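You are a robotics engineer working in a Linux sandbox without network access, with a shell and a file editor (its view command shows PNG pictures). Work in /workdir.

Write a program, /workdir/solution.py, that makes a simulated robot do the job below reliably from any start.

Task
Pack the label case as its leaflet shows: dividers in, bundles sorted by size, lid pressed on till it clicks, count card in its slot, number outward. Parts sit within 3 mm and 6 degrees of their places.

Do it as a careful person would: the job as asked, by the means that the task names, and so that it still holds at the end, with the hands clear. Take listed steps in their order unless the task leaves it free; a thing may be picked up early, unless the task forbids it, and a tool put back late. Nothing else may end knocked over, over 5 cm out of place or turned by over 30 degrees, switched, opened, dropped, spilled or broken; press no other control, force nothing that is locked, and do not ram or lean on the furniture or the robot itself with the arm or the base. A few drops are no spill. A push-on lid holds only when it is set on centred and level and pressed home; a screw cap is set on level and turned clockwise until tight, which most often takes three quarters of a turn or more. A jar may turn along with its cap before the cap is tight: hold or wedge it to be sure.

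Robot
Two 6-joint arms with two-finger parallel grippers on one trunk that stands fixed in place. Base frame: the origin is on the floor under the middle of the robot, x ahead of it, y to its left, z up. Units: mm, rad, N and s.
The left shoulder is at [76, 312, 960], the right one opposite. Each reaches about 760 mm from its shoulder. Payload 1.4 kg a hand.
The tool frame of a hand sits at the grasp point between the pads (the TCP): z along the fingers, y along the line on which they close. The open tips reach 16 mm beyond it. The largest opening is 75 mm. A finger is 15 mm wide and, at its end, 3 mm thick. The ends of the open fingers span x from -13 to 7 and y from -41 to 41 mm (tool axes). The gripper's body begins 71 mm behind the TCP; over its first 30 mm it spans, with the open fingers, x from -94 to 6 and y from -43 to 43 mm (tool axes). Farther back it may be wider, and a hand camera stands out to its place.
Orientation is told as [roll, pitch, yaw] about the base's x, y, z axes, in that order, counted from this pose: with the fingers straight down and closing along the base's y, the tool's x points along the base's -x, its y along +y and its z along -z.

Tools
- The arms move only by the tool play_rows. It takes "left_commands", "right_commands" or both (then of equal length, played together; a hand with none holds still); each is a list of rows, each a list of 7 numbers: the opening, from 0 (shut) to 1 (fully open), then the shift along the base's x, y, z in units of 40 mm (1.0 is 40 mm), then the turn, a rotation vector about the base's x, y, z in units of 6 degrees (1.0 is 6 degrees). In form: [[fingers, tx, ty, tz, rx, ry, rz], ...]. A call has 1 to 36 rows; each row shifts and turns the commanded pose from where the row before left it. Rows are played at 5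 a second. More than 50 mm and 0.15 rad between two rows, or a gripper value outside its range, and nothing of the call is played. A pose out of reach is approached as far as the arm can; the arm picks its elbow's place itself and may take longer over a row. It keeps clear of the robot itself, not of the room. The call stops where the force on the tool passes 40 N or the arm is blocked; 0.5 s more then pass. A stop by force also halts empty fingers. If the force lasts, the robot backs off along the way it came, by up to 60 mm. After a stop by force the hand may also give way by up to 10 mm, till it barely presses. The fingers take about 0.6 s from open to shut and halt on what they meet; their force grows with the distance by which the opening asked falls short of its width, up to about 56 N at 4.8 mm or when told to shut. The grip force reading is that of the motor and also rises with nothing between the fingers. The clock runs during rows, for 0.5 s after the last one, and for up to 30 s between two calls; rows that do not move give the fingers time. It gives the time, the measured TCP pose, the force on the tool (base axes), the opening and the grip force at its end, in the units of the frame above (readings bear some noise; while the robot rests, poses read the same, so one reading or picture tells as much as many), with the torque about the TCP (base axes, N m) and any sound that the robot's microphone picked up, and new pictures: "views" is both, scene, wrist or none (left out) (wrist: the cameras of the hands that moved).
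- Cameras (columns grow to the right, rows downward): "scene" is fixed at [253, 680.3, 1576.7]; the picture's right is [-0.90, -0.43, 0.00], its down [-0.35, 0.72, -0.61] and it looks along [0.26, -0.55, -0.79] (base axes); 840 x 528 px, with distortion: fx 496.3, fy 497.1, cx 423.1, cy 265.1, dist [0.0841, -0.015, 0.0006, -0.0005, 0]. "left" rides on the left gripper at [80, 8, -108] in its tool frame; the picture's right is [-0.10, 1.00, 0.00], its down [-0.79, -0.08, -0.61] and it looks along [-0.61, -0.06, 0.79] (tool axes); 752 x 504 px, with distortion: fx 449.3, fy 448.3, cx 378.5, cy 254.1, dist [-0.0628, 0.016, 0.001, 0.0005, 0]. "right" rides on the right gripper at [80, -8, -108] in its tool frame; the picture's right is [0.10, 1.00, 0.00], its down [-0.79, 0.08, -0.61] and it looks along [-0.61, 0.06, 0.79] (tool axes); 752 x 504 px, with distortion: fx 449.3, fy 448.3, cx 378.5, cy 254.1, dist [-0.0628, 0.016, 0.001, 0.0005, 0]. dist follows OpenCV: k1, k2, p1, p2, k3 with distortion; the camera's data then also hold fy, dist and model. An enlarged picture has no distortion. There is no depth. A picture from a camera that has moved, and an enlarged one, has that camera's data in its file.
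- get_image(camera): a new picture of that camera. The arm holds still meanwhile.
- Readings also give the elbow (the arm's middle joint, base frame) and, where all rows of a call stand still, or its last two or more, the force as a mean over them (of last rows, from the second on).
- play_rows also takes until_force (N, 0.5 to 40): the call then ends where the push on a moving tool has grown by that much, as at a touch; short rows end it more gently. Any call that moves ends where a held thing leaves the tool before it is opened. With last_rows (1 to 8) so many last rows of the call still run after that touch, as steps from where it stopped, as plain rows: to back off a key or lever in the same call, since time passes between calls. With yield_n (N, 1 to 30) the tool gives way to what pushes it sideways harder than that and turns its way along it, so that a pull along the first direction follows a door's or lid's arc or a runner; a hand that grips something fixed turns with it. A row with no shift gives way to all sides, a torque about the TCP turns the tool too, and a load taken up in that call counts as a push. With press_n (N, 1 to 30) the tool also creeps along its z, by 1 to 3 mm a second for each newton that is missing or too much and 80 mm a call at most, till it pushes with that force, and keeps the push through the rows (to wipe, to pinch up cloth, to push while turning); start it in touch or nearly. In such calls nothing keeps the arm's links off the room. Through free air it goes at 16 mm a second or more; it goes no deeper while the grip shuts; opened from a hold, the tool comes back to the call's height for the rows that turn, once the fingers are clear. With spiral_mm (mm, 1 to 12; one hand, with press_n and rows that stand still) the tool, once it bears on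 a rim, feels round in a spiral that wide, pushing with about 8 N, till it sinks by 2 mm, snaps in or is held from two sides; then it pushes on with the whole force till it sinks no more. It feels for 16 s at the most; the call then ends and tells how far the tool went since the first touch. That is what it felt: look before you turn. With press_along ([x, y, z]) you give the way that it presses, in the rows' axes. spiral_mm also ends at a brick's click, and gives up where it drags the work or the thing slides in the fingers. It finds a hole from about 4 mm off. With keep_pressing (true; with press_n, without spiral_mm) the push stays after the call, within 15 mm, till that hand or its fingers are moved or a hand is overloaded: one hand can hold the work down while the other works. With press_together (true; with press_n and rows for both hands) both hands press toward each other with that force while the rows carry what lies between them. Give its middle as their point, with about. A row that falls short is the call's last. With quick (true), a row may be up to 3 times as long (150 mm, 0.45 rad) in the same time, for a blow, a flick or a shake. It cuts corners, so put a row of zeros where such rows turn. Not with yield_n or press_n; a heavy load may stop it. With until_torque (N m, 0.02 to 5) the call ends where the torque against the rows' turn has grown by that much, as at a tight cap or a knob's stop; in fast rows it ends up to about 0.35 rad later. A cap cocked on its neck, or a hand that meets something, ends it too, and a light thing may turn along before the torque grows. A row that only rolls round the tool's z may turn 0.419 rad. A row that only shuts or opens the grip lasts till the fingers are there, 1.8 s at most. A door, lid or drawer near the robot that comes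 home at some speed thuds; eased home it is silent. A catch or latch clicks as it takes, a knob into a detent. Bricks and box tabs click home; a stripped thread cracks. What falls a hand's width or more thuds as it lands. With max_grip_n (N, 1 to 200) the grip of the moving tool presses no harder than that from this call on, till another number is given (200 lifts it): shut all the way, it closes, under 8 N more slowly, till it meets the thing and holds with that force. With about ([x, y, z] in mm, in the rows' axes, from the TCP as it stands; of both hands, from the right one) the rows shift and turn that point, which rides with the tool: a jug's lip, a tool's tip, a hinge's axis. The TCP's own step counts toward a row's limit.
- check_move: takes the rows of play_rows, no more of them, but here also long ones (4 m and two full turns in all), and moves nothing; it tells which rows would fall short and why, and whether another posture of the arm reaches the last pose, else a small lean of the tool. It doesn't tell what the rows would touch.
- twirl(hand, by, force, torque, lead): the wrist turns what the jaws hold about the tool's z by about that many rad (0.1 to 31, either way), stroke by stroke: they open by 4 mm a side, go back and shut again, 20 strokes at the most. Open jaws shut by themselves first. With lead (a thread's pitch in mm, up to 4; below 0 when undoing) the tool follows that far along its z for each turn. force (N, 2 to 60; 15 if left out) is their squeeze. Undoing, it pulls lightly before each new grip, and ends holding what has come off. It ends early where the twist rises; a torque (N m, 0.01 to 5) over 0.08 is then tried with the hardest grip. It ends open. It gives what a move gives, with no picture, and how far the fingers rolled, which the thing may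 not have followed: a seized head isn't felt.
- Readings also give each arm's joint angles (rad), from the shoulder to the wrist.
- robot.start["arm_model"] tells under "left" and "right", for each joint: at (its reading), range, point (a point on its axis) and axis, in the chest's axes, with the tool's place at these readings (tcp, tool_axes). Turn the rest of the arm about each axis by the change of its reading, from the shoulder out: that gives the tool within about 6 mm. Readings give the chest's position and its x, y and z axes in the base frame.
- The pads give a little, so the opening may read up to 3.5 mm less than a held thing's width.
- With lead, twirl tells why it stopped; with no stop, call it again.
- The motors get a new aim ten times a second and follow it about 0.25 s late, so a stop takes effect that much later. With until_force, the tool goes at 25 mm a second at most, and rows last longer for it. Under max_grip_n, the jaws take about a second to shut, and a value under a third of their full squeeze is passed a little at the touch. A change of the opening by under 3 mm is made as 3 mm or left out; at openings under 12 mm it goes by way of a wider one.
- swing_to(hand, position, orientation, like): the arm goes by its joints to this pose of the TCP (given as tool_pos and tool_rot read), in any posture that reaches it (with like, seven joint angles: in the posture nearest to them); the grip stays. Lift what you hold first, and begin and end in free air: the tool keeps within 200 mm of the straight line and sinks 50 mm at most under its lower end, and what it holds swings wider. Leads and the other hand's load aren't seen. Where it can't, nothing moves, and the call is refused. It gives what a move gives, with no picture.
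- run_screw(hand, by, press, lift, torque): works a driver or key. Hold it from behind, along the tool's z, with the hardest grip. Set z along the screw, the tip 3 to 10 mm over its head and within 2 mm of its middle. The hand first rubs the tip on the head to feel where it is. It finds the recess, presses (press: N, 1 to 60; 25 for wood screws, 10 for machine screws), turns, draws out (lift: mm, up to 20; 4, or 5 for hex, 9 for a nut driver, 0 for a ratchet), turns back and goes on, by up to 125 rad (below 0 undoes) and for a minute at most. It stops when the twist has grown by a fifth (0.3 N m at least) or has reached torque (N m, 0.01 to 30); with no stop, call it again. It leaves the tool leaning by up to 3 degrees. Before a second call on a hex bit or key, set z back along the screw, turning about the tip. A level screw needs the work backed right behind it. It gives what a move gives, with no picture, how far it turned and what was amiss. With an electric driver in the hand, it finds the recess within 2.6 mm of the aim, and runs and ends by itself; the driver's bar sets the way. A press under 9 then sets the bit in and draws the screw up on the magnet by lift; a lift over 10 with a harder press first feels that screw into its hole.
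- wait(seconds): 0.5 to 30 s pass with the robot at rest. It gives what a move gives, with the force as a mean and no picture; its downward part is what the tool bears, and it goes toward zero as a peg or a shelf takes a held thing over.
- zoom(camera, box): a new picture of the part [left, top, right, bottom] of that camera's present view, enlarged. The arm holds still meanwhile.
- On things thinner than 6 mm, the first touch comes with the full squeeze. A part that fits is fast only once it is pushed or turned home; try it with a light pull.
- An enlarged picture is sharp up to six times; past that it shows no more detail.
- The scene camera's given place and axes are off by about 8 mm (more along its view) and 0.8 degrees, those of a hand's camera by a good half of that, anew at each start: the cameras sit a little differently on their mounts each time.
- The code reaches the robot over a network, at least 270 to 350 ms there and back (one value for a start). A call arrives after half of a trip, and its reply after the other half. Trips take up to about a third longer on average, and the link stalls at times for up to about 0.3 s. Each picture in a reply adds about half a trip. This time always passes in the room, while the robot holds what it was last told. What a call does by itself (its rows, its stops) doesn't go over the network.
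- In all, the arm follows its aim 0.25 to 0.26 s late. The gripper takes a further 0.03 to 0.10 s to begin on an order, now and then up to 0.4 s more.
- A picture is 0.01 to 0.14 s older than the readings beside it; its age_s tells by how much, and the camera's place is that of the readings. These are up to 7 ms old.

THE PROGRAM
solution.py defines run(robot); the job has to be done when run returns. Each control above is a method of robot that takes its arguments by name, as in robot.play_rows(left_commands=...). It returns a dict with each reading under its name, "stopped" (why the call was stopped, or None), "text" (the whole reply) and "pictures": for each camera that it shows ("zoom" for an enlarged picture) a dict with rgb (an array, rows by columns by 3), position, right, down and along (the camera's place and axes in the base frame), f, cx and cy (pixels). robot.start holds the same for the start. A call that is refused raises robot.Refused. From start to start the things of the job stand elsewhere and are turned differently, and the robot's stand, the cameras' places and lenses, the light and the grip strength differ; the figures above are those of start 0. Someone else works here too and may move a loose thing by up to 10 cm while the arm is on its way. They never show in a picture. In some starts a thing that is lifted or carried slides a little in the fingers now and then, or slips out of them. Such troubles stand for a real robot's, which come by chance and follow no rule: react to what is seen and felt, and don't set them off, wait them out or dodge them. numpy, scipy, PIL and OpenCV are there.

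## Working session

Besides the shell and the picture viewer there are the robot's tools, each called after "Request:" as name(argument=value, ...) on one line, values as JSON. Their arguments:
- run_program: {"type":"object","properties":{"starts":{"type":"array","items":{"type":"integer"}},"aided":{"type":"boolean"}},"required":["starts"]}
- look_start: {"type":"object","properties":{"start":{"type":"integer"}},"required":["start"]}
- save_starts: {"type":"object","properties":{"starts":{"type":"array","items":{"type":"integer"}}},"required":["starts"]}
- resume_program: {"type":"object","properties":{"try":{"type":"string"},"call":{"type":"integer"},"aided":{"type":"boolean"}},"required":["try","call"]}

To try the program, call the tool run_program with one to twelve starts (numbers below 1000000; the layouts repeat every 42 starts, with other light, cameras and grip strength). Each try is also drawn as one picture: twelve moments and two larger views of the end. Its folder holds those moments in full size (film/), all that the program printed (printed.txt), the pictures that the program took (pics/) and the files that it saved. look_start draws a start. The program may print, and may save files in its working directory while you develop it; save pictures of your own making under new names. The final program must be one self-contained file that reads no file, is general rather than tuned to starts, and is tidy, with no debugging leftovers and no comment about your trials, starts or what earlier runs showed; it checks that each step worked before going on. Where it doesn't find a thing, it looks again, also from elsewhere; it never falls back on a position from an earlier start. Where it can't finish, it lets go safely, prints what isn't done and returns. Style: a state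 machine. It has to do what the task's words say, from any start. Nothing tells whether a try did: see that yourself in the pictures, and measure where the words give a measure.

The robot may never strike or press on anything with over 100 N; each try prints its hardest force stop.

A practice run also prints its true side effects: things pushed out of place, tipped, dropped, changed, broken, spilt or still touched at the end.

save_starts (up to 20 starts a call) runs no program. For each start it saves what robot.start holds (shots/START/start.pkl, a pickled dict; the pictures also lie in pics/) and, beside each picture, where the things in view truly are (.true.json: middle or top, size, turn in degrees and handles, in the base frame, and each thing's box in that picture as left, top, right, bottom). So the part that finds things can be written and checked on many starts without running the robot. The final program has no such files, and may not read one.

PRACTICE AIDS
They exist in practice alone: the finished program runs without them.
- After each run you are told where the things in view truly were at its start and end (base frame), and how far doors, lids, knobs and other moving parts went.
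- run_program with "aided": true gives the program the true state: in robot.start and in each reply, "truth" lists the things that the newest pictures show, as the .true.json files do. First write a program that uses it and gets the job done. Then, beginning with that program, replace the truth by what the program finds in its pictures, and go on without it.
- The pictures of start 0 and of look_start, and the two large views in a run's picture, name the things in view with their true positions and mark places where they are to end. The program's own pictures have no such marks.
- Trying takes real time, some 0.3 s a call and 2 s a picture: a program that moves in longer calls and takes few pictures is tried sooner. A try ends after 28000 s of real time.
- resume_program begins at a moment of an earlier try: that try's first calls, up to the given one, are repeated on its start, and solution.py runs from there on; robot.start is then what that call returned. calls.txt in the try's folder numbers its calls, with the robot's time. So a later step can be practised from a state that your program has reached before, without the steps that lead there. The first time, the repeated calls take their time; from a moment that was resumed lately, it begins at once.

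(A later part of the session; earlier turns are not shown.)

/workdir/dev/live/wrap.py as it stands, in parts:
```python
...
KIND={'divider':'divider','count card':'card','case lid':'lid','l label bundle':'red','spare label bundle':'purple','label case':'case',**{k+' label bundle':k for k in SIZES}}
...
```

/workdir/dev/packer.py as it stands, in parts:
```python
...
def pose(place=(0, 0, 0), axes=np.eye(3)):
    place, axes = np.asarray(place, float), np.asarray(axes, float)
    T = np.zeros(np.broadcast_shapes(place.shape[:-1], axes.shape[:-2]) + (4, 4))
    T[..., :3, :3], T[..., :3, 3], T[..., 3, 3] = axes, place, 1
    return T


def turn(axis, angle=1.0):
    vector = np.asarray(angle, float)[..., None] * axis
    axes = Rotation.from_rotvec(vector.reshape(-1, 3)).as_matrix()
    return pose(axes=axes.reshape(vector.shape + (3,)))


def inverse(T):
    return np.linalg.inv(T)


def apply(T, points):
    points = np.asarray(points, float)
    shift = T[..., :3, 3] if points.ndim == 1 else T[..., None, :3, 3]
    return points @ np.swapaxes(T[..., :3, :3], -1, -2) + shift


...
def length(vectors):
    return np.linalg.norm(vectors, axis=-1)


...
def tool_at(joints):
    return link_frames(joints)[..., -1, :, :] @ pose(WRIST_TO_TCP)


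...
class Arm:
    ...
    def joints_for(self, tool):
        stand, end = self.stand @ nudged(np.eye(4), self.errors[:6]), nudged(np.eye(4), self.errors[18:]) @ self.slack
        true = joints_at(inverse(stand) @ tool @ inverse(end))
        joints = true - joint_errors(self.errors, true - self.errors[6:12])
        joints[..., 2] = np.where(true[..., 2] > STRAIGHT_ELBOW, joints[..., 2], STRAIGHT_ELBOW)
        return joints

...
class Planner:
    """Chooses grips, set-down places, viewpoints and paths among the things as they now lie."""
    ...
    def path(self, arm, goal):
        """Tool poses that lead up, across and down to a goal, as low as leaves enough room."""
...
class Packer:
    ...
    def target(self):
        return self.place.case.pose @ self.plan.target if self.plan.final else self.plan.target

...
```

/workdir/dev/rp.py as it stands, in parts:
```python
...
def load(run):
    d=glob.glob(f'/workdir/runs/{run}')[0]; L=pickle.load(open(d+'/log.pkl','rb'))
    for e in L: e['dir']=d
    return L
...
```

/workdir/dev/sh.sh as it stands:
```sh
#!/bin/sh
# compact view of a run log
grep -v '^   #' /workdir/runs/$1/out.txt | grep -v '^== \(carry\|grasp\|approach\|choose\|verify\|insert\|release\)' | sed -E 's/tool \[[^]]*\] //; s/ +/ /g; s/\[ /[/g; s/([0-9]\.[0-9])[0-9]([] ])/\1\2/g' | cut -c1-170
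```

Request:
run_program(starts=[60,64,66,69,71,49,65,68,83,53,57,62], aided=true)

```text
start 60: the program ran to its end; ended at 718 s after 457 calls; force stops 0; side effects: none; picture: runs/017_start60/film.png
truly, at the start (base frame, mm): divider middle [500.0, 295.0, 753.0], turned 0.0 degrees; divider middle [445.0, 295.0, 753.0], turned 0.0 degrees; xxl label bundle middle [306.0, 316.0, 752.0], turned 132.0 degrees; xxxl label bundle middle [278.0, 247.0, 752.0], turned 67.0 degrees; xl label bundle middle [198.0, 174.0, 744.0], turned -6.0 degrees; xxxl label bundle middle [252.0, 85.0, 752.0], turned -95.0 degrees; xxxl label bundle middle [215.0, -44.0, 751.0], turned 98.0 degrees; xxl label bundle middle [230.0, -100.0, 752.0], turned 91.0 degrees; xl label bundle middle [280.0, -196.0, 752.0], turned 151.0 degrees; xxxl label bundle middle [348.0, -193.0, 752.0], turned 111.0 degrees; xxl label bundle middle [426.0, -189.0, 752.0], turned -150.0 degrees; count card middle [390.0, 295.0, 760.0], turned -90.0 degrees; case lid middle [350.0, 50.0, 764.0], turned -90.0 degrees; l label bundle middle [258.0, 15.0, 752.0], turned -94.0 degrees; green work board middle [385.0, 50.0, 740.0], turned -90.0 degrees; label case middle [463.0, 50.0, 748.0], turned -90.0 degrees
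truly, at the end (base frame, mm): xxxl label bundle middle [278.0, 247.0, 752.0], turned 67.0 degrees; xxxl label bundle middle [477.0, -19.0, 756.0], turned -91.0 degrees; xxxl label bundle middle [214.0, -44.0, 750.0], turned 97.0 degrees; xxxl label bundle middle [478.0, 11.0, 756.0], turned 89.0 degrees; case lid middle [350.0, 50.0, 764.0], turned -90.0 degrees; small square tray middle [320.0, -440.0, 741.0], turned -90.0 degrees; thread reel middle [365.0, -330.0, 757.0], turned 90.0 degrees; spare label bundle middle [285.0, -328.0, 742.0], turned -84.0 degrees; square mast middle [497.0, 710.0, 840.0], turned -90.0 degrees; folded yellow t-shirt middle [525.0, -400.0, 761.0], turned -89.0 degrees; folded yellow t-shirt middle [535.0, -396.0, 740.0], turned -91.0 degrees; tag pin box middle [575.0, -690.0, 740.0], turned 5.0 degrees; overlock thread cone middle [600.0, 675.0, 784.0], turned -90.0 degrees; overlock thread cone middle [635.0, 590.0, 784.0], turned -90.0 degrees; snap box middle [575.0, -770.0, 740.0], turned -4.0 degrees
Not done: xxxl, xxxl, lid, card [4, 3, 1, 4, 2, 1, 1, 1, 1, 9, 0, 0, 0]

start 64: the program ran to its end; ended at 668 s after 452 calls; force stops 1, the hardest at 40 N; side effects: none; picture: runs/017_start64/film.png
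truly, at the start (base frame, mm): divider middle [500.0, 295.0, 753.0], turned 0.0 degrees; divider middle [445.0, 295.0, 753.0], turned 0.0 degrees; xxl label bundle middle [305.0, 358.0, 752.0], turned 37.0 degrees; xxxl label bundle middle [252.0, 225.0, 752.0], turned -83.0 degrees; xl label bundle middle [236.0, 167.0, 752.0], turned 119.0 degrees; xxxl label bundle middle [233.0, 85.0, 752.0], turned -153.0 degrees; xxxl label bundle middle [286.0, -52.0, 752.0], turned 176.0 degrees; xxl label bundle middle [227.0, -132.0, 752.0], turned 125.0 degrees; xl label bundle middle [283.0, -243.0, 752.0], turned -38.0 degrees; xxxl label bundle middle [355.0, -162.0, 752.0], turned 123.0 degrees; xxl label bundle middle [446.0, -224.0, 752.0], turned 52.0 degrees; count card middle [390.0, 295.0, 760.0], turned -90.0 degrees; case lid middle [350.0, 50.0, 764.0], turned -90.0 degrees; l label bundle middle [258.0, 15.0, 752.0], turned -94.0 degrees; green work board middle [385.0, 50.0, 740.0], turned -90.0 degrees; label case middle [463.0, 50.0, 748.0], turned -90.0 degrees
truly, at the end (base frame, mm): divider middle [477.0, 31.0, 757.0], turned 90.0 degrees; divider middle [477.0, 128.0, 757.0], turned -90.0 degrees; xxl label bundle middle [478.0, 108.0, 756.0], turned 90.0 degrees; xxxl label bundle middle [476.0, -75.0, 756.0], turned -90.0 degrees; xl label bundle middle [478.0, 148.0, 756.0], turned 90.0 degrees; xxxl label bundle middle [476.0, -46.0, 756.0], turned 90.0 degrees; xxxl label bundle middle [476.0, -17.0, 756.0], turned 90.0 degrees; xxl label bundle middle [476.0, 80.0, 756.0], turned 90.0 degrees; xl label bundle middle [476.0, 176.0, 756.0], turned 90.0 degrees; xxxl label bundle middle [477.0, 11.0, 756.0], turned 90.0 degrees; xxl label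 bundle middle [478.0, 50.0, 756.0], turned 90.0 degrees; count card middle [427.0, -66.0, 764.0], turned -90.0 degrees; case lid middle [477.0, 51.0, 773.0], turned -90.0 degrees; small square tray middle [320.0, -440.0, 741.0], turned -90.0 degrees; spare label bundle middle [285.0, -328.0, 742.0], turned -84.0 degrees; thread reel middle [365.0, -330.0, 757.0], turned 90.0 degrees
The case is packed. [2, 1, 1, 1, 1, 1, 1, 1, 1, 1, 2, 1, 1]

start 66: the program ran to its end; ended at 458 s after 335 calls; force stops 0; side effects: none; picture: runs/017_start66/film.png
truly, at the start (base frame, mm): divider middle [500.0, 245.0, 753.0], turned 0.0 degrees; divider middle [445.0, 245.0, 753.0], turned 0.0 degrees; xxl label bundle middle [250.0, 278.0, 752.0], turned 94.0 degrees; xxxl label bundle middle [222.0, 127.0, 752.0], turned 24.0 degrees; xl label bundle middle [288.0, 97.0, 752.0], turned 168.0 degrees; xxxl label bundle middle [213.0, 24.0, 750.0], turned 94.0 degrees; xxxl label bundle middle [252.0, -105.0, 752.0], turned -83.0 degrees; xxl label bundle middle [291.0, -195.0, 752.0], turned 6.0 degrees; xl label bundle middle [201.0, -260.0, 746.0], turned -11.0 degrees; xxxl label bundle middle [385.0, -251.0, 752.0], turned -65.0 degrees; xxl label bundle middle [462.0, -281.0, 752.0], turned -64.0 degrees; count card middle [390.0, 245.0, 760.0], turned -90.0 degrees; case lid middle [350.0, 0.0, 764.0], turned -90.0 degrees; l label bundle middle [258.0, -35.0, 752.0], turned -94.0 degrees; green work board middle [385.0, 0.0, 740.0], turned -90.0 degrees; label case middle [463.0, 0.0, 748.0], turned -90.0 degrees
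truly, at the end (base frame, mm): divider middle [461.0, 70.0, 761.0], turned 179.0 degrees; xxl label bundle middle [250.0, 278.0, 752.0], turned 94.0 degrees; xl label bundle middle [288.0, 97.0, 752.0], turned 168.0 degrees; xxxl label bundle middle [252.0, -105.0, 752.0], turned -83.0 degrees; xxl label bundle middle [291.0, -195.0, 752.0], turned 6.0 degrees; xl label bundle middle [201.0, -260.0, 746.0], turned -10.0 degrees; xxxl label bundle middle [385.0, -251.0, 752.0], turned -65.0 degrees; xxl label bundle middle [462.0, -281.0, 752.0], turned -64.0 degrees; count card middle [390.0, 245.0, 760.0], turned -90.0 degrees; case lid middle [349.0, -1.0, 764.0], turned -90.0 degrees; small square tray middle [320.0, -490.0, 741.0], turned -90.0 degrees; spare label bundle middle [285.0, -378.0, 742.0], turned -84.0 degrees; thread reel middle [365.0, -380.0, 757.0], turned 90.0 degrees; square mast middle [497.0, 660.0, 840.0], turned -90.0 degrees; folded yellow t-shirt middle [525.0, -450.0, 761.0], turned -89.0 degrees; mast block middle [497.0, 660.0, 750.0], turned -90.0 degrees
Not done: divider, divider, xl, xl, xxl, xxl, xxl, xxxl, xxxl, xxxl, xxxl, lid, card [6, 0, 0, 0, 0, 0, 0, 0, 0, 0, 0, 0, 0]

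start 69: the program ran to its end; ended at 522 s after 303 calls; force stops 0; side effects: none; picture: runs/017_start69/film.png
truly, at the start (base frame, mm): divider middle [500.0, 295.0, 753.0], turned 0.0 degrees; divider middle [445.0, 295.0, 753.0], turned 0.0 degrees; xxl label bundle middle [221.0, 340.0, 752.0], turned 9.0 degrees; xxxl label bundle middle [268.0, 247.0, 752.0], turned 117.0 degrees; xl label bundle middle [237.0, 171.0, 752.0], turned 68.0 degrees; xxxl label bundle middle [290.0, 71.0, 752.0], turned -4.0 degrees; xxxl label bundle middle [252.0, -55.0, 752.0], turned -83.0 degrees; xxl label bundle middle [212.0, -115.0, 750.0], turned 137.0 degrees; xl label bundle middle [281.0, -199.0, 752.0], turned -54.0 degrees; xxxl label bundle middle [349.0, -145.0, 752.0], turned -76.0 degrees; xxl label bundle middle [443.0, -201.0, 752.0], turned 55.0 degrees; count card middle [390.0, 295.0, 760.0], turned -90.0 degrees; case lid middle [350.0, 50.0, 764.0], turned -90.0 degrees; l label bundle middle [258.0, 15.0, 752.0], turned -94.0 degrees; green work board middle [385.0, 50.0, 740.0], turned -90.0 degrees; label case middle [463.0, 50.0, 748.0], turned -90.0 degrees
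truly, at the end (base frame, mm): divider middle [477.0, 31.0, 757.0], turned -90.0 degrees; divider middle [479.0, 128.0, 757.0], turned -90.0 degrees; xxl label bundle middle [221.0, 340.0, 752.0], turned 9.0 degrees; xxxl label bundle middle [268.0, 247.0, 752.0], turned 117.0 degrees; xl label bundle middle [480.0, 147.0, 756.0], turned 89.0 degrees; xxxl label bundle middle [290.0, 71.0, 752.0], turned -4.0 degrees; xxxl label bundle middle [252.0, -55.0, 752.0], turned -83.0 degrees; xxl label bundle middle [478.0, 79.0, 756.0], turned -90.0 degrees; xl label bundle middle [479.0, 176.0, 756.0], turned -90.0 degrees; xxxl label bundle middle [349.0, -145.0, 752.0], turned -76.0 degrees; xxl label bundle middle [478.0, 107.0, 756.0], turned 89.0 degrees; count card middle [390.0, 295.0, 760.0], turned -90.0 degrees; case lid middle [350.0, 50.0, 764.0], turned -90.0 degrees; small square tray middle [320.0, -440.0, 741.0], turned -90.0 degrees; thread reel middle [365.0, -330.0, 757.0], turned 90.0 degrees; spare label bundle middle [285.0, -328.0, 742.0], turned -84.0 degrees
Not done: xxl, xxxl, xxxl, xxxl, xxxl, lid, card [4, 1, 1, 2, 1, 2, 9, 0, 0, 0, 0, 0, 0]

start 71: the program ran to its end; ended at 397 s after 234 calls; force stops 0; side effects: none; picture: runs/017_start71/film.png
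truly, at the start (base frame, mm): divider middle [500.0, 245.0, 753.0], turned 0.0 degrees; divider middle [445.0, 245.0, 753.0], turned 0.0 degrees; xxl label bundle middle [293.0, 257.0, 752.0], turned 123.0 degrees; xxxl label bundle middle [211.0, 172.0, 750.0], turned -99.0 degrees; xl label bundle middle [258.0, 105.0, 752.0], turned -85.0 degrees; xxxl label bundle middle [278.0, 35.0, 752.0], turned 160.0 degrees; xxxl label bundle middle [252.0, -105.0, 752.0], turned -83.0 degrees; xxl label bundle middle [225.0, -156.0, 752.0], turned 81.0 degrees; xl label bundle middle [228.0, -297.0, 752.0], turned 78.0 degrees; xxxl label bundle middle [335.0, -212.0, 752.0], turned -101.0 degrees; xxl label bundle middle [479.0, -251.0, 752.0], turned 131.0 degrees; count card middle [390.0, 245.0, 760.0], turned -90.0 degrees; case lid middle [350.0, 0.0, 764.0], turned -90.0 degrees; l label bundle middle [258.0, -35.0, 752.0], turned -94.0 degrees; green work board middle [385.0, 0.0, 740.0], turned -90.0 degrees; label case middle [463.0, 0.0, 748.0], turned -90.0 degrees
truly, at the end (base frame, mm): divider middle [477.0, 77.0, 757.0], turned -90.0 degrees; divider middle [477.0, -19.0, 757.0], turned 90.0 degrees; xxl label bundle middle [477.0, 57.0, 756.0], turned 90.0 degrees; xl label bundle middle [476.0, 97.0, 756.0], turned -90.0 degrees; xxxl label bundle middle [252.0, -105.0, 752.0], turned -83.0 degrees; xxl label bundle middle [225.0, -156.0, 752.0], turned 81.0 degrees; xl label bundle middle [476.0, 125.0, 756.0], turned 90.0 degrees; xxxl label bundle middle [335.0, -212.0, 752.0], turned -101.0 degrees; xxl label bundle middle [476.0, 29.0, 756.0], turned 90.0 degrees; count card middle [390.0, 245.0, 760.0], turned -90.0 degrees; case lid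 middle [350.0, 0.0, 764.0], turned -90.0 degrees; small square tray middle [320.0, -490.0, 741.0], turned -90.0 degrees; thread reel middle [365.0, -380.0, 757.0], turned 90.0 degrees; spare label bundle middle [285.0, -378.0, 742.0], turned -84.0 degrees; square mast middle [497.0, 660.0, 840.0], turned -90.0 degrees; folded yellow t-shirt middle [525.0, -450.0, 761.0], turned -89.0 degrees
Not done: xxl, xxxl, xxxl, xxxl, xxxl, lid, card [1, 1, 1, 2, 1, 1, 9, 0, 0, 0, 0, 0, 0]

start 49: the program ran to its end; ended at 817 s after 545 calls; force stops 1, the hardest at 40 N; side effects: none; picture: runs/017_start49/film.png
truly, at the start (base frame, mm): divider middle [550.0, 195.0, 753.0], turned 0.0 degrees; divider middle [495.0, 195.0, 753.0], turned 0.0 degrees; xxl label bundle middle [349.0, 203.0, 752.0], turned -112.0 degrees; xxxl label bundle middle [273.0, 114.0, 752.0], turned 161.0 degrees; xl label bundle middle [244.0, 19.0, 744.0], turned 27.0 degrees; xxxl label bundle middle [327.0, -6.0, 752.0], turned -67.0 degrees; xxxl label bundle middle [256.0, -130.0, 748.0], turned 94.0 degrees; xxl label bundle middle [313.0, -253.0, 752.0], turned -111.0 degrees; xl label bundle middle [293.0, -319.0, 752.0], turned 99.0 degrees; xxxl label bundle middle [405.0, -285.0, 752.0], turned -85.0 degrees; xxl label bundle middle [503.0, -278.0, 752.0], turned 80.0 degrees; count card middle [440.0, 195.0, 760.0], turned -90.0 degrees; case lid middle [400.0, -50.0, 764.0], turned -90.0 degrees; l label bundle middle [308.0, -85.0, 752.0], turned -94.0 degrees; green work board middle [435.0, -50.0, 740.0], turned -90.0 degrees; label case middle [513.0, -50.0, 748.0], turned -90.0 degrees
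truly, at the end (base frame, mm): divider middle [525.0, 27.0, 757.0], turned -90.0 degrees; divider middle [525.0, -69.0, 757.0], turned -90.0 degrees; xxl label bundle middle [525.0, -21.0, 756.0], turned -90.0 degrees; xxxl label bundle middle [526.0, -117.0, 756.0], turned 91.0 degrees; xxxl label bundle middle [526.0, -145.0, 756.0], turned -89.0 degrees; xxxl label bundle middle [526.0, -174.0, 756.0], turned 90.0 degrees; xxl label bundle middle [526.0, -49.0, 756.0], turned -90.0 degrees; xl label bundle middle [525.0, 47.0, 756.0], turned 90.0 degrees; xxxl label bundle middle [525.0, -89.0, 756.0], turned -89.0 degrees; xxl label bundle middle [525.0, 7.0, 756.0], turned 90.0 degrees; count card middle [475.0, -166.0, 764.0], turned -90.0 degrees; case lid middle [526.0, -49.0, 773.0], turned -90.0 degrees; small square tray middle [370.0, -540.0, 741.0], turned -90.0 degrees; spare label bundle middle [335.0, -428.0, 742.0], turned -84.0 degrees; thread reel middle [415.0, -430.0, 757.0], turned 90.0 degrees; folded yellow t-shirt middle [575.0, -500.0, 761.0], turned -89.0 degrees
The case is packed. [1, 1, 2, 5, 1, 1, 1, 1, 2, 1, 2, 1, 1]

start 65: the program ran to its end; ended at 692 s after 485 calls; force stops 0; side effects: none; picture: runs/017_start65/film.png
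truly, at the start (base frame, mm): divider middle [550.0, 295.0, 753.0], turned 0.0 degrees; divider middle [495.0, 295.0, 753.0], turned 0.0 degrees; xxl label bundle middle [353.0, 283.0, 752.0], turned 39.0 degrees; xxxl label bundle middle [281.0, 221.0, 752.0], turned 176.0 degrees; xl label bundle middle [308.0, 155.0, 752.0], turned -85.0 degrees; xxxl label bundle middle [317.0, 89.0, 752.0], turned -173.0 degrees; xxxl label bundle middle [332.0, -41.0, 752.0], turned -144.0 degrees; xxl label bundle middle [278.0, -108.0, 752.0], turned 101.0 degrees; xl label bundle middle [261.0, -283.0, 748.0], turned -57.0 degrees; xxxl label bundle middle [459.0, -211.0, 752.0], turned 106.0 degrees; xxl label bundle middle [474.0, -142.0, 752.0], turned 29.0 degrees; count card middle [440.0, 295.0, 760.0], turned -90.0 degrees; case lid middle [400.0, 50.0, 764.0], turned -90.0 degrees; l label bundle middle [308.0, 15.0, 752.0], turned -94.0 degrees; green work board middle [435.0, 50.0, 740.0], turned -90.0 degrees; label case middle [513.0, 50.0, 748.0], turned -90.0 degrees
truly, at the end (base frame, mm): divider middle [528.0, 127.0, 757.0], turned 90.0 degrees; divider middle [528.0, 30.0, 757.0], turned 90.0 degrees; xxl label bundle middle [528.0, 108.0, 756.0], turned 90.0 degrees; xxxl label bundle middle [528.0, 10.0, 756.0], turned -90.0 degrees; xl label bundle middle [528.0, 146.0, 756.0], turned -90.0 degrees; xxxl label bundle middle [527.0, -46.0, 756.0], turned 90.0 degrees; xxxl label bundle middle [528.0, -74.0, 756.0], turned 90.0 degrees; xxl label bundle middle [528.0, 79.0, 756.0], turned -90.0 degrees; xl label bundle middle [528.0, 175.0, 756.0], turned -89.0 degrees; xxxl label bundle middle [528.0, -18.0, 756.0], turned 90.0 degrees; xxl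 label bundle middle [527.0, 50.0, 756.0], turned 90.0 degrees; count card middle [476.0, -66.0, 764.0], turned -90.0 degrees; case lid middle [528.0, 50.0, 773.0], turned -90.0 degrees; small square tray middle [370.0, -440.0, 741.0], turned -90.0 degrees; spare label bundle middle [335.0, -328.0, 742.0], turned -84.0 degrees; thread reel middle [415.0, -330.0, 757.0], turned 90.0 degrees
The case is packed. [2, 1, 1, 2, 1, 1, 1, 1, 1, 1, 2, 1, 1]

start 68: the program ran to its end; ended at 750 s after 518 calls; force stops 4, the hardest at 44 N; side effects: none; picture: runs/017_start68/film.png
truly, at the start (base frame, mm): divider middle [550.0, 245.0, 753.0], turned 0.0 degrees; divider middle [495.0, 245.0, 753.0], turned 0.0 degrees; xxl label bundle middle [349.0, 240.0, 752.0], turned 107.0 degrees; xxxl label bundle middle [302.0, 175.0, 752.0], turned -83.0 degrees; xl label bundle middle [308.0, 105.0, 752.0], turned -85.0 degrees; xxxl label bundle middle [302.0, 35.0, 752.0], turned -95.0 degrees; xxxl label bundle middle [278.0, -115.0, 752.0], turned 58.0 degrees; xxl label bundle middle [308.0, -175.0, 752.0], turned -99.0 degrees; xl label bundle middle [358.0, -317.0, 752.0], turned 120.0 degrees; xxxl label bundle middle [458.0, -199.0, 752.0], turned 35.0 degrees; xxl label bundle middle [502.0, -270.0, 752.0], turned -124.0 degrees; count card middle [440.0, 245.0, 760.0], turned -90.0 degrees; case lid middle [400.0, 0.0, 764.0], turned -90.0 degrees; l label bundle middle [308.0, -35.0, 752.0], turned -94.0 degrees; green work board middle [435.0, 0.0, 740.0], turned -90.0 degrees; label case middle [513.0, 0.0, 748.0], turned -90.0 degrees
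truly, at the end (base frame, mm): divider middle [518.0, -52.0, 757.0], turned 91.0 degrees; divider middle [519.0, -148.0, 757.0], turned 91.0 degrees; xxl label bundle middle [519.0, -71.0, 756.0], turned 91.0 degrees; xxxl label bundle middle [519.0, -253.0, 756.0], turned -89.0 degrees; xl label bundle middle [517.0, -32.0, 756.0], turned -89.0 degrees; xxxl label bundle middle [519.0, -225.0, 756.0], turned -89.0 degrees; xxxl label bundle middle [519.0, -197.0, 756.0], turned -89.0 degrees; xxl label bundle middle [518.0, -99.0, 756.0], turned -89.0 degrees; xl label bundle middle [517.0, -3.0, 756.0], turned 91.0 degrees; xxxl label bundle middle [519.0, -168.0, 756.0], turned 91.0 degrees; xxl label bundle middle [519.0, -129.0, 756.0], turned -90.0 degrees; count card middle [455.0, -109.0, 744.0], turned -92.0 degrees; case lid middle [519.0, -129.0, 773.0], turned -89.0 degrees; small square tray middle [370.0, -490.0, 741.0], turned -90.0 degrees; spare label bundle middle [335.0, -378.0, 742.0], turned -84.0 degrees; thread reel middle [415.0, -380.0, 757.0], turned 90.0 degrees
Not done: card [1, 1, 1, 1, 1, 1, 1, 1, 1, 1, 2, 1, 1]

start 83: the program ran to its end; ended at 565 s after 363 calls; force stops 0; side effects: none; picture: runs/017_start83/film.png
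truly, at the start (base frame, mm): divider middle [550.0, 195.0, 753.0], turned 0.0 degrees; divider middle [495.0, 195.0, 753.0], turned 0.0 degrees; xxl label bundle middle [260.0, 229.0, 749.0], turned -78.0 degrees; xxxl label bundle middle [331.0, 118.0, 752.0], turned -97.0 degrees; xl label bundle middle [293.0, 40.0, 752.0], turned -23.0 degrees; xxxl label bundle middle [302.0, -15.0, 752.0], turned -95.0 degrees; xxxl label bundle middle [313.0, -141.0, 752.0], turned 146.0 degrees; xxl label bundle middle [296.0, -234.0, 752.0], turned 158.0 degrees; xl label bundle middle [354.0, -365.0, 752.0], turned 175.0 degrees; xxxl label bundle middle [384.0, -284.0, 752.0], turned -54.0 degrees; xxl label bundle middle [467.0, -305.0, 752.0], turned -132.0 degrees; count card middle [440.0, 195.0, 760.0], turned -90.0 degrees; case lid middle [400.0, -50.0, 764.0], turned -90.0 degrees; l label bundle middle [308.0, -85.0, 752.0], turned -94.0 degrees; green work board middle [435.0, -50.0, 740.0], turned -90.0 degrees; thread reel middle [415.0, -430.0, 757.0], turned 90.0 degrees
truly, at the end (base frame, mm): divider middle [527.0, 27.0, 757.0], turned 90.0 degrees; divider middle [526.0, -70.0, 757.0], turned 90.0 degrees; xxl label bundle middle [526.0, -50.0, 756.0], turned 90.0 degrees; xxxl label bundle middle [526.0, -118.0, 756.0], turned -89.0 degrees; xl label bundle middle [526.0, 46.0, 756.0], turned 90.0 degrees; xxxl label bundle middle [526.0, -147.0, 756.0], turned -90.0 degrees; xxxl label bundle middle [526.0, -89.0, 756.0], turned 90.0 degrees; xxl label bundle middle [527.0, 7.0, 756.0], turned 90.0 degrees; xl label bundle middle [527.0, 75.0, 756.0], turned -89.0 degrees; xxxl label bundle middle [528.0, -175.0, 756.0], turned -90.0 degrees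; xxl label bundle middle [526.0, -21.0, 756.0], turned -90.0 degrees; count card middle [440.0, 195.0, 760.0], turned -90.0 degrees; case lid middle [400.0, -50.0, 764.0], turned -90.0 degrees; spare label bundle middle [335.0, -428.0, 742.0], turned -84.0 degrees; small square tray middle [370.0, -540.0, 741.0], turned -90.0 degrees; thread reel middle [415.0, -430.0, 757.0], turned 90.0 degrees
Not done: xxxl, lid, card [1, 1, 1, 1, 1, 1, 2, 1, 1, 1, 9, 0, 0]

start 53: the program ran to its end; ended at 365 s after 196 calls; force stops 1, the hardest at 40 N; side effects: none; picture: runs/017_start53/film.png
truly, at the start (base frame, mm): divider middle [600.0, 245.0, 753.0], turned 0.0 degrees; divider middle [545.0, 245.0, 753.0], turned 0.0 degrees; xxl label bundle middle [360.0, 291.0, 752.0], turned -74.0 degrees; xxxl label bundle middle [324.0, 229.0, 752.0], turned 99.0 degrees; xl label bundle middle [358.0, 105.0, 752.0], turned -85.0 degrees; xxxl label bundle middle [374.0, 13.0, 752.0], turned 100.0 degrees; xxxl label bundle middle [352.0, -105.0, 752.0], turned -83.0 degrees; xxl label bundle middle [368.0, -180.0, 752.0], turned 132.0 degrees; xl label bundle middle [293.0, -255.0, 744.0], turned 164.0 degrees; xxxl label bundle middle [427.0, -200.0, 752.0], turned -12.0 degrees; xxl label bundle middle [546.0, -293.0, 752.0], turned 25.0 degrees; count card middle [490.0, 245.0, 760.0], turned -90.0 degrees; case lid middle [450.0, 0.0, 764.0], turned -90.0 degrees; l label bundle middle [358.0, -35.0, 752.0], turned -94.0 degrees; green work board middle [485.0, 0.0, 740.0], turned -90.0 degrees; spare label bundle middle [385.0, -378.0, 742.0], turned -84.0 degrees
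truly, at the end (base frame, mm): divider middle [577.0, -21.0, 757.0], turned -90.0 degrees; divider middle [578.0, 76.0, 757.0], turned 89.0 degrees; xl label bundle middle [577.0, 96.0, 756.0], turned -91.0 degrees; xxxl label bundle middle [375.0, 13.0, 752.0], turned 100.0 degrees; xxxl label bundle middle [353.0, -105.0, 752.0], turned -83.0 degrees; xxl label bundle middle [368.0, -180.0, 752.0], turned 132.0 degrees; xl label bundle middle [579.0, 124.0, 756.0], turned -91.0 degrees; xxxl label bundle middle [427.0, -200.0, 752.0], turned -12.0 degrees; xxl label bundle middle [546.0, -293.0, 752.0], turned 25.0 degrees; count card middle [492.0, 245.0, 760.0], turned -90.0 degrees; case lid middle [451.0, 0.0, 764.0], turned -90.0 degrees; small square tray middle [420.0, -490.0, 741.0], turned -90.0 degrees; spare label bundle middle [385.0, -378.0, 742.0], turned -84.0 degrees; thread reel middle [465.0, -380.0, 757.0], turned 90.0 degrees; folded yellow t-shirt middle [625.0, -450.0, 761.0], turned -89.0 degrees; folded yellow t-shirt middle [635.0, -446.0, 740.0], turned -91.0 degrees
Not done: xl, xxl, xxl, xxl, xxxl, xxxl, xxxl, xxxl, lid, card [1, 3, 1, 9, 0, 0, 0, 0, 0, 0, 0, 0, 0]

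start 57: the program ran to its end; ended at 602 s after 366 calls; force stops 0; side effects: none; picture: runs/017_start57/film.png
truly, at the start (base frame, mm): divider middle [600.0, 295.0, 753.0], turned 0.0 degrees; divider middle [545.0, 295.0, 753.0], turned 0.0 degrees; xxl label bundle middle [390.0, 295.0, 752.0], turned -177.0 degrees; xxxl label bundle middle [352.0, 225.0, 752.0], turned -83.0 degrees; xl label bundle middle [378.0, 178.0, 752.0], turned 100.0 degrees; xxxl label bundle middle [352.0, 85.0, 752.0], turned -95.0 degrees; xxxl label bundle middle [363.0, -29.0, 752.0], turned -90.0 degrees; xxl label bundle middle [350.0, -130.0, 752.0], turned 149.0 degrees; xl label bundle middle [349.0, -255.0, 752.0], turned 180.0 degrees; xxxl label bundle middle [424.0, -147.0, 752.0], turned 102.0 degrees; xxl label bundle middle [526.0, -208.0, 752.0], turned 126.0 degrees; count card middle [490.0, 295.0, 760.0], turned -90.0 degrees; case lid middle [450.0, 50.0, 764.0], turned -90.0 degrees; l label bundle middle [358.0, 15.0, 752.0], turned -94.0 degrees; green work board middle [485.0, 50.0, 740.0], turned -90.0 degrees; label case middle [563.0, 50.0, 748.0], turned -90.0 degrees
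truly, at the end (base frame, mm): divider middle [581.0, 30.0, 757.0], turned -89.0 degrees; divider middle [578.0, 127.0, 757.0], turned 91.0 degrees; xxl label bundle middle [578.0, 79.0, 756.0], turned 91.0 degrees; xxxl label bundle middle [580.0, 10.0, 756.0], turned -89.0 degrees; xl label bundle middle [579.0, 146.0, 756.0], turned 91.0 degrees; xxxl label bundle middle [581.0, -46.0, 756.0], turned -89.0 degrees; xxxl label bundle middle [581.0, -74.0, 756.0], turned -89.0 degrees; xxl label bundle middle [579.0, 107.0, 756.0], turned -89.0 degrees; xl label bundle middle [576.0, 174.0, 756.0], turned -89.0 degrees; xxxl label bundle middle [581.0, -18.0, 756.0], turned 91.0 degrees; xxl label bundle middle [579.0, 51.0, 756.0], turned 91.0 degrees; count card middle [490.0, 295.0, 760.0], turned -90.0 degrees; case lid middle [450.0, 50.0, 764.0], turned -90.0 degrees; small square tray middle [420.0, -440.0, 741.0], turned -90.0 degrees; spare label bundle middle [385.0, -328.0, 742.0], turned -84.0 degrees; thread reel middle [465.0, -330.0, 757.0], turned 90.0 degrees
Not done: xxxl, lid, card [1, 1, 1, 1, 1, 1, 2, 1, 1, 1, 9, 0, 0]

start 62: the program ran to its end; ended at 652 s after 423 calls; force stops 0; side effects: none; picture: runs/017_start62/film.png
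truly, at the start (base frame, mm): divider middle [600.0, 345.0, 753.0], turned 0.0 degrees; divider middle [545.0, 345.0, 753.0], turned 0.0 degrees; xxl label bundle middle [427.0, 355.0, 752.0], turned -106.0 degrees; xxxl label bundle middle [379.0, 298.0, 752.0], turned 106.0 degrees; xl label bundle middle [370.0, 209.0, 752.0], turned 29.0 degrees; xxxl label bundle middle [324.0, 144.0, 752.0], turned 109.0 degrees; xxxl label bundle middle [350.0, -20.0, 752.0], turned -96.0 degrees; xxl label bundle middle [353.0, -101.0, 752.0], turned -79.0 degrees; xl label bundle middle [389.0, -202.0, 752.0], turned 136.0 degrees; xxxl label bundle middle [454.0, -124.0, 752.0], turned 44.0 degrees; xxl label bundle middle [523.0, -164.0, 752.0], turned 18.0 degrees; count card middle [490.0, 345.0, 760.0], turned -90.0 degrees; case lid middle [450.0, 100.0, 764.0], turned -90.0 degrees; l label bundle middle [358.0, 65.0, 752.0], turned -94.0 degrees; green work board middle [485.0, 100.0, 740.0], turned -90.0 degrees; spare label bundle middle [385.0, -278.0, 742.0], turned -84.0 degrees
truly, at the end (base frame, mm): divider middle [578.0, 79.0, 757.0], turned -90.0 degrees; divider middle [577.0, 176.0, 757.0], turned 90.0 degrees; xxl label bundle middle [577.0, 157.0, 756.0], turned -90.0 degrees; xxxl label bundle middle [577.0, 60.0, 756.0], turned 90.0 degrees; xl label bundle middle [577.0, 195.0, 756.0], turned 90.0 degrees; xxxl label bundle middle [577.0, -27.0, 756.0], turned 90.0 degrees; xxxl label bundle middle [578.0, 31.0, 756.0], turned -90.0 degrees; xxl label bundle middle [577.0, 128.0, 756.0], turned -90.0 degrees; xl label bundle middle [577.0, 224.0, 756.0], turned -90.0 degrees; xxxl label bundle middle [577.0, 2.0, 756.0], turned 90.0 degrees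; xxl label bundle middle [577.0, 100.0, 756.0], turned 90.0 degrees; count card middle [526.0, -17.0, 764.0], turned -90.0 degrees; case lid middle [578.0, 99.0, 773.0], turned -90.0 degrees; small square tray middle [420.0, -390.0, 741.0], turned -90.0 degrees; spare label bundle middle [385.0, -278.0, 742.0], turned -84.0 degrees; thread reel middle [465.0, -280.0, 757.0], turned 90.0 degrees
The case is packed. [1, 1, 1, 2, 1, 1, 1, 1, 1, 1, 2, 1, 1]
```

```bash
cd /workdir && cat > dev/ev.sh <<'E'
#!/bin/sh
# unusual events of a run
awk '/^  L[0-9]/{l=$1} /^== (retry|search|recover|back_away|finish|inspect|tamp|put_back)|False [01]\.|again .* None|STOP|heard|Stopped|Error|again .* True .*moved/{print l,$0} /^PLAN/{if($3==s)print l,$0; s=$3}' /workdir/runs/$1/out.txt | grep -v 'again .* True' | sed -E 's/ +/ /g; s/\[ /[/g; s/([0-9])\.[0-9]*([] ,])/\1\2/g; s/real [0-9]+ cpu [0-9]+//; s/moved.*ERR/ERR/; s/ target.*//; s/stopped in row//; s/F \[[^]]*\]//' | cut -c1-${2:-125} | uniq -f1
E
grep -h -o 'STOP.*' runs/017_*/out.txt | sed -E 's/[0-9]+/N/g' | cut -c1-200 | sort | uniq -c; grep -o "heard': '[a-z, ]*" runs/017_*/out.txt | sort | uniq -c; sh dev/ev.sh 017_start68; sh dev/ev.sh 017_start66 | head -30
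```

```text
      6 STOP stopped in row N (left hand): the force on the tool passed its limit at N N (the readings are from after the stop); the commanded pose is now the measured one EXTRA {'stops so far': 'N, the harde
      1 STOP stopped in row N (right hand): the force on the tool passed its limit at N N (the readings are from after the stop); the commanded pose is now the measured one EXTRA {'stops so far': 'N, the hard
      1 runs/017_start49/out.txt:heard': 'snap
      1 runs/017_start62/out.txt:heard': 'snap
      1 runs/017_start64/out.txt:heard': 'snap
      1 runs/017_start65/out.txt:heard': 'snap
      1 runs/017_start68/out.txt:heard': 'snap
L6 PLAN step 0 divider at [22 245 13] left w 2 gap 7 final True cost 0 grip [0 -9 180] skew 0
L104 PLAN step 10 xxxl at [-209 -129 12] right w 27 gap 7 final True cost 0 grip [0 -12 0] skew 0
L123 #369 t551 l n15 g0 d [0 0 0] w 55 57  {'press_n': 26, 'press_along': [0, 0, -1]} EXTRA {'heard': 'snap'}
L129 #389 t583 l n4 g0 d [-4 2 -14] w 0 56  STOP  3 (left hand): the force on the tool passed its limit at 44 N (the readings
L132 == retry #395 
L135 #403 t602 l n6 g0 d [-9 10 -13] w 0 56  STOP  3 (left hand): the force on the tool passed its limit at 41 N (the reading
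L139 == retry #411 
L141 #417 t623 l n7 g0 d [-12 15 -13] w 0 56  STOP  3 (left hand): the force on the tool passed its limit at 44 N (the readin
L144 #423 t635 l n9 g0 d [-19 22 -13] w 0 56  STOP  9 (left hand): the force on the tool passed its limit at 42 N (the readin
L146 == retry #426 
L153 == retry #442 
L160 == retry #458 
L167 == retry #474 
L174 == retry #489 
L181 == retry #505 
L186 == retry #517 
L186 Stopped: the card doesn't go in
L186 == finish #517 
L6 PLAN step 0 divider at [-33 245 13] left w 2 gap 7 final True cost 0 grip [0 -3 180] skew 0
L12 PLAN step 0 divider at [-0 77 17] left w 2 gap 7 final True cost 0 grip [0 -6 0] skew 0
L21 PLAN step 0 divider at [0 79 17] left w 2 gap 7 final True cost 0 grip [0 -3 0] skew 0
L27 PLAN step 0 divider at [0 79 17] left w 2 gap 7 final True cost 0 grip [0 -6 0] skew 0
L41 PLAN step 0 divider at [-11 76 18] left w 2 gap 7 final True cost 0 grip [0 0 0] skew 0
L49 == retry #172 
L56 == retry #187 
L63 == retry #202 
L70 == retry #228 
L77 == retry #254 
L84 == retry #280 
L91 == retry #297 
L98 == retry #317 
L105 == retry #334 
L105 Stopped: the divider doesn't go in
L105 == finish #334 
```

```bash
cd /workdir && sh dev/sh.sh 017_start68 | grep -A24 '^== press' | cut -c1-150 | grep -v '^ L13[0-9]'; sh dev/sh.sh 017_start66 | grep -B1 'again divider' | tail -12;  python dev/rp.py 017_start68 f 123 124 125 126
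```

```text
== press #368 real 1024 cpu 46
 L124 #374 lag 0.1 case [-0.1 -0.2] 0.1 b0.98/49 c0.84/534
 again lid True 0.82/248 at [0.6 -0.1 20.2] [-0. -1. 0.] moved [0.8 0.1 0.0] [-0.1 -0.8 0.2] ERR [0.2 0.9 -0.7]
PLAN step 12 card at [-88. 245. 20.] left w 2.0 gap 7.0 final True cost 2.9 grip [0. -27. 180.] skew 0 target [-52. -116. 24.] [-4. 0. 90.]
 L125 #376 lag 1.8 case [0.5 -0.6] 0.1 b0.64/585 c0.65/246
 again card True 0.89/53 at [-87.7 245.1 20. ] [-0. -0. 90.] moved [-0.1 0. 0. ] [0. 0. 0.4] ERR [-0.1 0.2 -0. ]
 L126 #382 lag 0.9 case [0.5 -0.6] 0.1 b0.91/91 c0.08/191 c0.24/466 c0.18/510 c0.09/551 h0.91/35 h0.89/35 off [0.7 1.8 31.9] [0.5 -0.1 -0.3] slide [0.
 L127 #384 lag 0.4 case [0.5 -0.6] 0.1 b0.91/91 c0.11/209 c0.27/453 c0.15/548 c0.07/547 h1.00/35 h0.94/35 off [1.4 1. 31.2] [-0.5 -0.2 0.3] slide [0.0
 L128 #386 lag 0.6 case [0.5 -0.6] 0.1 b0.92/90 c0.07/204 c0.26/450 c0.29/452 c0.12/528 h1.00/35 h1.00/36 off [3.0 -0.6 30.6] [-1.0 -0.0 0.4] slide [0
 L129 #388 lag 0.6 case [0.5 -0.6] 0.1 b0.92/90 c0.07/230 c0.23/444 c0.07/473 c0.15/527 h1.00/35 h1.00/35 off [4.8 -2.4 29.6] [-1.5 -0.3 0.5] slide [0
== retry #395 real 1114 cpu 49
== retry #411 real 1168 cpu 52
 L140 #414 lag 0.4 case [0.5 -0.6] 0.1 b0.91/88 c0.09/171 c0.39/548 c0.40/550 c0.07/458 h0.92/36 h0.92/38 off [13.2 -17.0 29.5] [-3.7 -3.3 -0.7] slide
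 L141 #416 lag 0.2 case [0.5 -0.6] 0.1 b0.91/89 c0.07/212 c0.38/542 c0.38/543 c0.21/330 h1.00/36 h0.95/38 off [12.1 -14.2 28.9] [-4.3 -2.5 -0.7] slide
 L142 #418 lag 1.0 case [0.5 -0.6] 0.1 b0.13/84 c0.23/116 c0.06/583 c0.05/533 c0.08/675 h0.91/35 h0.92/36 off [26.7 -30.9 48.5] [-8.6 -5.7 -1.6 ] slid
--
 L32 #119 lag -0.5 case [-0.1 0.8] 0.0 b1.00/63 c0.98/612
 again divider True 0.69/51 at [0.1 79.4 17.2] [5. -1. 2.] moved [0.4 1.9 0.2] [5.3 -1.2 1.8] ERR [-0.2 1.4 0.3]
--
 L33 #121 lag 0.6 case [-0.2 0.8] -0.0 b0.85/129 c0.95/606
 again divider True 0.66/85 at [0.2 79.0 17.3] [6. -1. 0.] moved [0.0 -0.2 0.0] [0.3 -0. -1.5] ERR [-0.1 1.1 0.3]
--
 L41 #151 lag -0.1 case [26.9 6.5] 29.4 b0.98/90 c0.87/373
 again divider True 0.67/52 at [-11.2 76.3 17.6] [4. -3. 28.] moved [-0.4 3.0 0.6] [4.8 -1.2 -1.3] ERR [-1.6 0.4 0.6]
--
 L42 #153 lag 0.3 case [26.8 7.6 ] 29.4 b0.70/269 c0.89/796
 again divider True 0.59/91 at [-11.2 77.1 18.5] [5. -1. 25.] moved [0.0 -0.2 0.9] [0.3 2.2 -2.8] ERR [-1.6 1.1 1.6]
```

View /workdir/pics/m1.png

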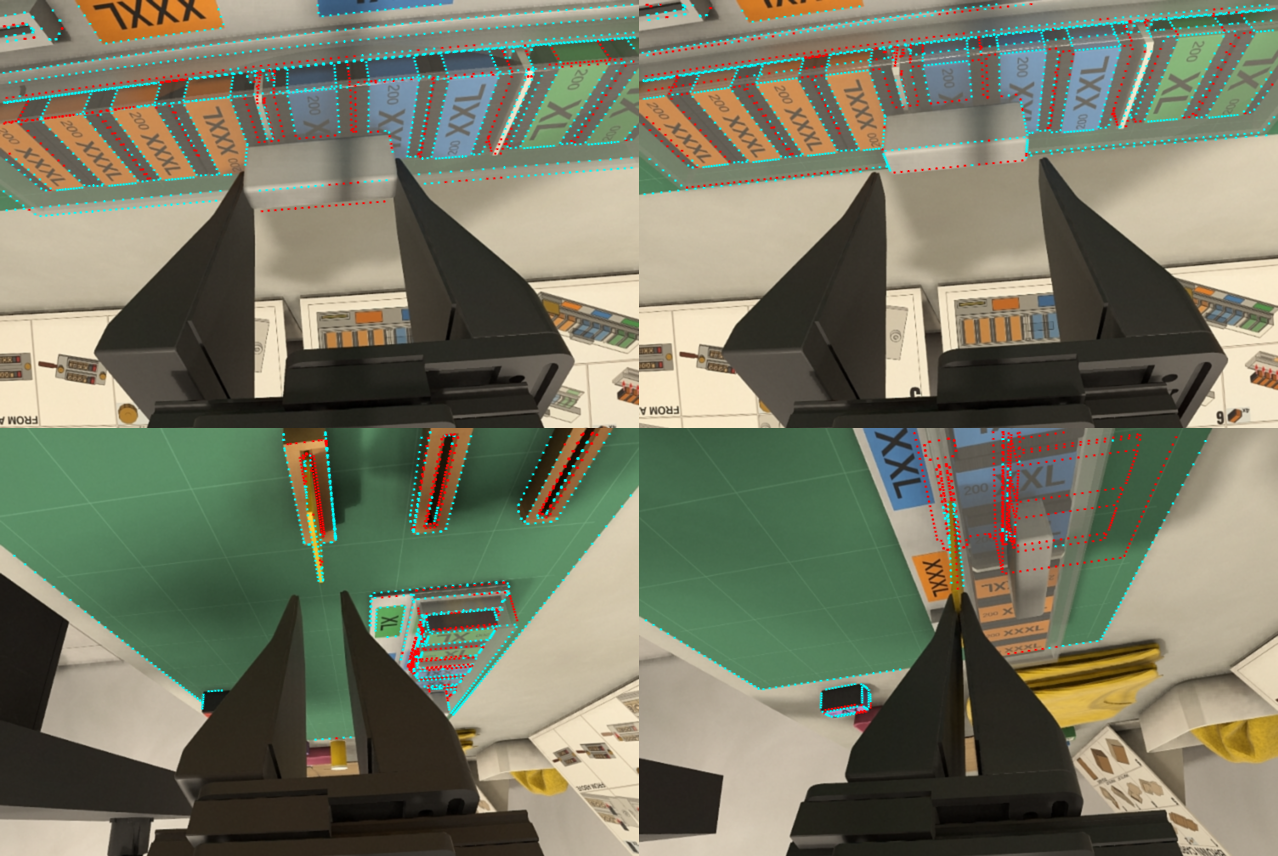

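```bash
cd /workdir && cat > dev/tr.py <<'E'
# truth changes of things that are not in the hand
from rp import *
for run in sys.argv[1:]:
    L=load(run); known={}; out=[]; lastheld=None
    for i,e in enumerate(L):
        if not e['truth']: continue
        w,a=pickle.loads(e['state']); held=w.held and w.held.kind
        for u in e['truth']:
            k=KIND.get(u['name'],u['name']); p=np.array(u['centre'])-e['W']; ks=known.setdefault(k,[])
            if u['name'] not in KIND and k not in('thread reel','small square tray','green work board'): continue
            if all(length(p-q)>5 for q in ks):
                if k not in(held,lastheld) and i>6: out.append(f'L{i}({e["st"][:4]}) {k} {p.round().astype(int).tolist()} y{u["yaw"]:.0f} t{u.get("tilt",0):.0f}')
                ks.append(p)
        lastheld=held
    print(run,'; '.join(out[:8]))
E
python dev/tr.py $(cd runs; ls -d 017_* 016_start55 015_start1); ls runs/017_start68/film | head -20; grep -B8 -A3 'L126 ' runs/017_start68/out.txt | cut -c1-130
```

```text
015_start1 L13(carr) case [-15, 5, 35] y-90 t7; L50(appr) small square tray [-158, -490, 1] y-90 t0
016_start55 L12(appr) small square tray [-158, -490, 1] y-90 t0
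017_start49 L52(set_) xxxl [-200, 47, 19] y-76 t23; L53(veri) xxxl [-208, 45, 12] y-81 t0
017_start53 
017_start57 L60(appr) xxl [10, -251, 12] y120 t0; L113(appr) xxxl [3, -68, 16] y91 t0
017_start60 L70(appr) xxl [-151, 245, 12] y131 t0
017_start62 
017_start64 L11(veri) small square tray [-158, -490, 1] y-90 t0
017_start65 L38(appr) xxxl [-226, -88, 12] y-152 t0
017_start66 L12(veri) small square tray [-158, -490, 1] y-90 t0; L34(carr) case [-11, 1, 35] y-86 t2; L35(inse) case [-6, 1, 19] y-82 t4; L37(inse) case [0, 0, 19] y-74 t4; L38(inse) case [5, 1, 19] y-69 t4; L40(inse) case [15, 1, 10] y-61 t1; L43(carr) case [18, 6, 30] y-56 t6; L44(inse) case [19, 7, 20] y-53 t6
017_start68 L126(carr) divider [-24, -48, 17] y92 t4; L126(carr) divider [-20, -144, 17] y92 t0; L126(carr) xxl [-22, -67, 16] y92 t0; L126(carr) xxxl [-17, -249, 16] y-88 t0; L126(carr) xl [-26, -28, 16] y-88 t0; L126(carr) xxxl [-18, -221, 16] y-88 t0; L126(carr) xxxl [-19, -192, 16] y-88 t0; L126(carr) xxl [-23, -95, 16] y-88 t0
017_start69 
017_start71 L11(veri) small square tray [-158, -490, 1] y-90 t0
017_start83 
00_0s.png
01_38s.png
02_62s.png
03_99s.png
04_140s.png
05_178s.png
06_248s.png
07_308s.png
08_427s.png
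09_587s.png
10_651s.png
11_750s.png
  again card True 0.89/53 at [-87.71 245.15  20.  ] [-0. -0. 90.] moved [-0.11  0.    0.  ] [0.  0.  0.4]  ERR [-0.1  0.2 -0. ]
== grasp #376 real 1052 cpu 47
   #377 t564.4 l n2 g16 d [-0.06  1.93 -9.38] w 15.8 0.0 F [0.1, 0.6, 1.5]   
   #378 t566.1 l n4 g16 d [ -0.24   0.05 -22.1 ] w 15.8 0.2 F [-0.1, 0.0, 0.4] {'until_force': 15}  
   #379 t567.5 l n2 g0 d [0. 0. 0.] w 0.8 56.9 F [-0.1, -0.1, 2.4] {'max_grip_n': 200}  
   #380 t569.2 l n4 g0 d [ 0.12  0.04 18.21] w 0.8 57.0 F [4.2, -0.1, -1.4]   
== carry #380 real 1060 cpu 47
   #381 t573.5 l n17 g0 d [  31.57 -373.53   28.93] w 0.8 57.2 F [4.1, -3.5, 3.6]   
  L126 #382 tool [ -52.26 -110.82   79.74] lag 0.9 case [ 0.54 -0.66] 0.17 b0.91/91 c0.08/191 c0.24/466 c0.18/510 c0.09/551 h0.91/
== insert #382 real 1070 cpu 47
   #383 t576.2 l n5 g0 d [ -0.53  -1.05 -16.03] w 0.8 56.8 F [-1.1, 1.6, 14.9]   
  L127 #384 tool [ -51.62 -111.26   79.  ] lag 0.4 case [ 0.54 -0.66] 0.17 b0.91/91 c0.11/209 c0.27/453 c0.15/548 c0.07/547 h1.00/
```

```bash
cd /workdir && sed -n '381p' runs/017_start68/calls.txt | cut -c1-300; ls runs/017_start68; cat > dev/z5.py <<'E'
from rp import *
L=load('017_start68'); w,a=pickle.loads(L[126]['state']); goal=a.tool; start=pose((-87.6,245,38))@turn(Z,np.pi/2)@inverse(w.in_hand)
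a.reading=a.foot@tool_at(a.joints_for(start)); p=Planner(w,[a],w.held)
for T in p.path(a,goal): print(apply(T,w.in_hand[:3,3]).round(),apply(T,a.mount[:3,3]).round(),apply(T,[-94,0,-71]).round(),a.joints_for(T))
E
python dev/z5.py
```

```text
381 573.5 s play_rows
calls.txt
film
film.png
log.pkl
out.txt
pics
printed.txt
solution.py
[-88. 245.  70.] [-79. 370. 158.] [-88. 197. 200.] [-0.05  0.49  1.8   0.79  0.45  1.52]
[-71. 226.  70.] [-62. 350. 160.] [-71. 177. 199.] [-0.1   0.54  1.71  0.8   0.44  1.46]
[-55. 206.  70.] [-47. 329. 161.] [-56. 156. 199.] [-0.15  0.59  1.62  0.81  0.43  1.41]
[-42. 184.  71.] [-34. 306. 163.] [-43. 132. 199.] [-0.2   0.64  1.53  0.82  0.42  1.36]
[-30. 160.  71.] [-22. 281. 164.] [-33. 108. 198.] [-0.26  0.7   1.44  0.83  0.4   1.3 ]
[-21. 135.  71.] [-14. 255. 165.] [-24.  82. 198.] [-0.31  0.75  1.35  0.84  0.39  1.25]
[-14. 108.  71.] [ -7. 229. 165.] [-18.  55. 198.] [-0.36  0.8   1.26  0.85  0.38  1.19]
[-10.  81.  71.] [ -3. 201. 165.] [-14.  27. 198.] [-0.41  0.85  1.17  0.87  0.36  1.14]
[-8. 53. 71.] [ -2. 173. 165.] [-13.  -1. 198.] [-0.46  0.9   1.08  0.88  0.35  1.08]
[-8. 24. 71.] [ -3. 145. 165.] [-15. -29. 198.] [-0.51  0.95  0.99  0.89  0.34  1.03]
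[-11.  -4.  71.] [ -7. 116. 165.] [-18. -57. 198.] [-0.57  1.    0.9   0.91  0.33  0.97]
[-17. -33.  71.] [-14.  88. 164.] [-25. -85. 198.] [-0.62  1.05  0.81  0.93  0.31  0.92]
[-26. -61.  71.] [-23.  61. 163.] [ -34. -113.  199.] [-0.67  1.09  0.71  0.94  0.3   0.86]
[-37. -89.  70.] [-34.  34. 161.] [ -46. -139.  199.] [-0.72  1.14  0.62  0.96  0.29  0.81]
[ -50. -116.   70.] [-48.   8. 159.] [ -59. -165.  199.] [-0.77  1.2   0.52  0.98  0.27  0.75]
[ -50. -116.   56.] [-48.   8. 146.] [ -59. -165.  185.] [-0.77  1.19  0.6   0.91  0.27  0.75]
```

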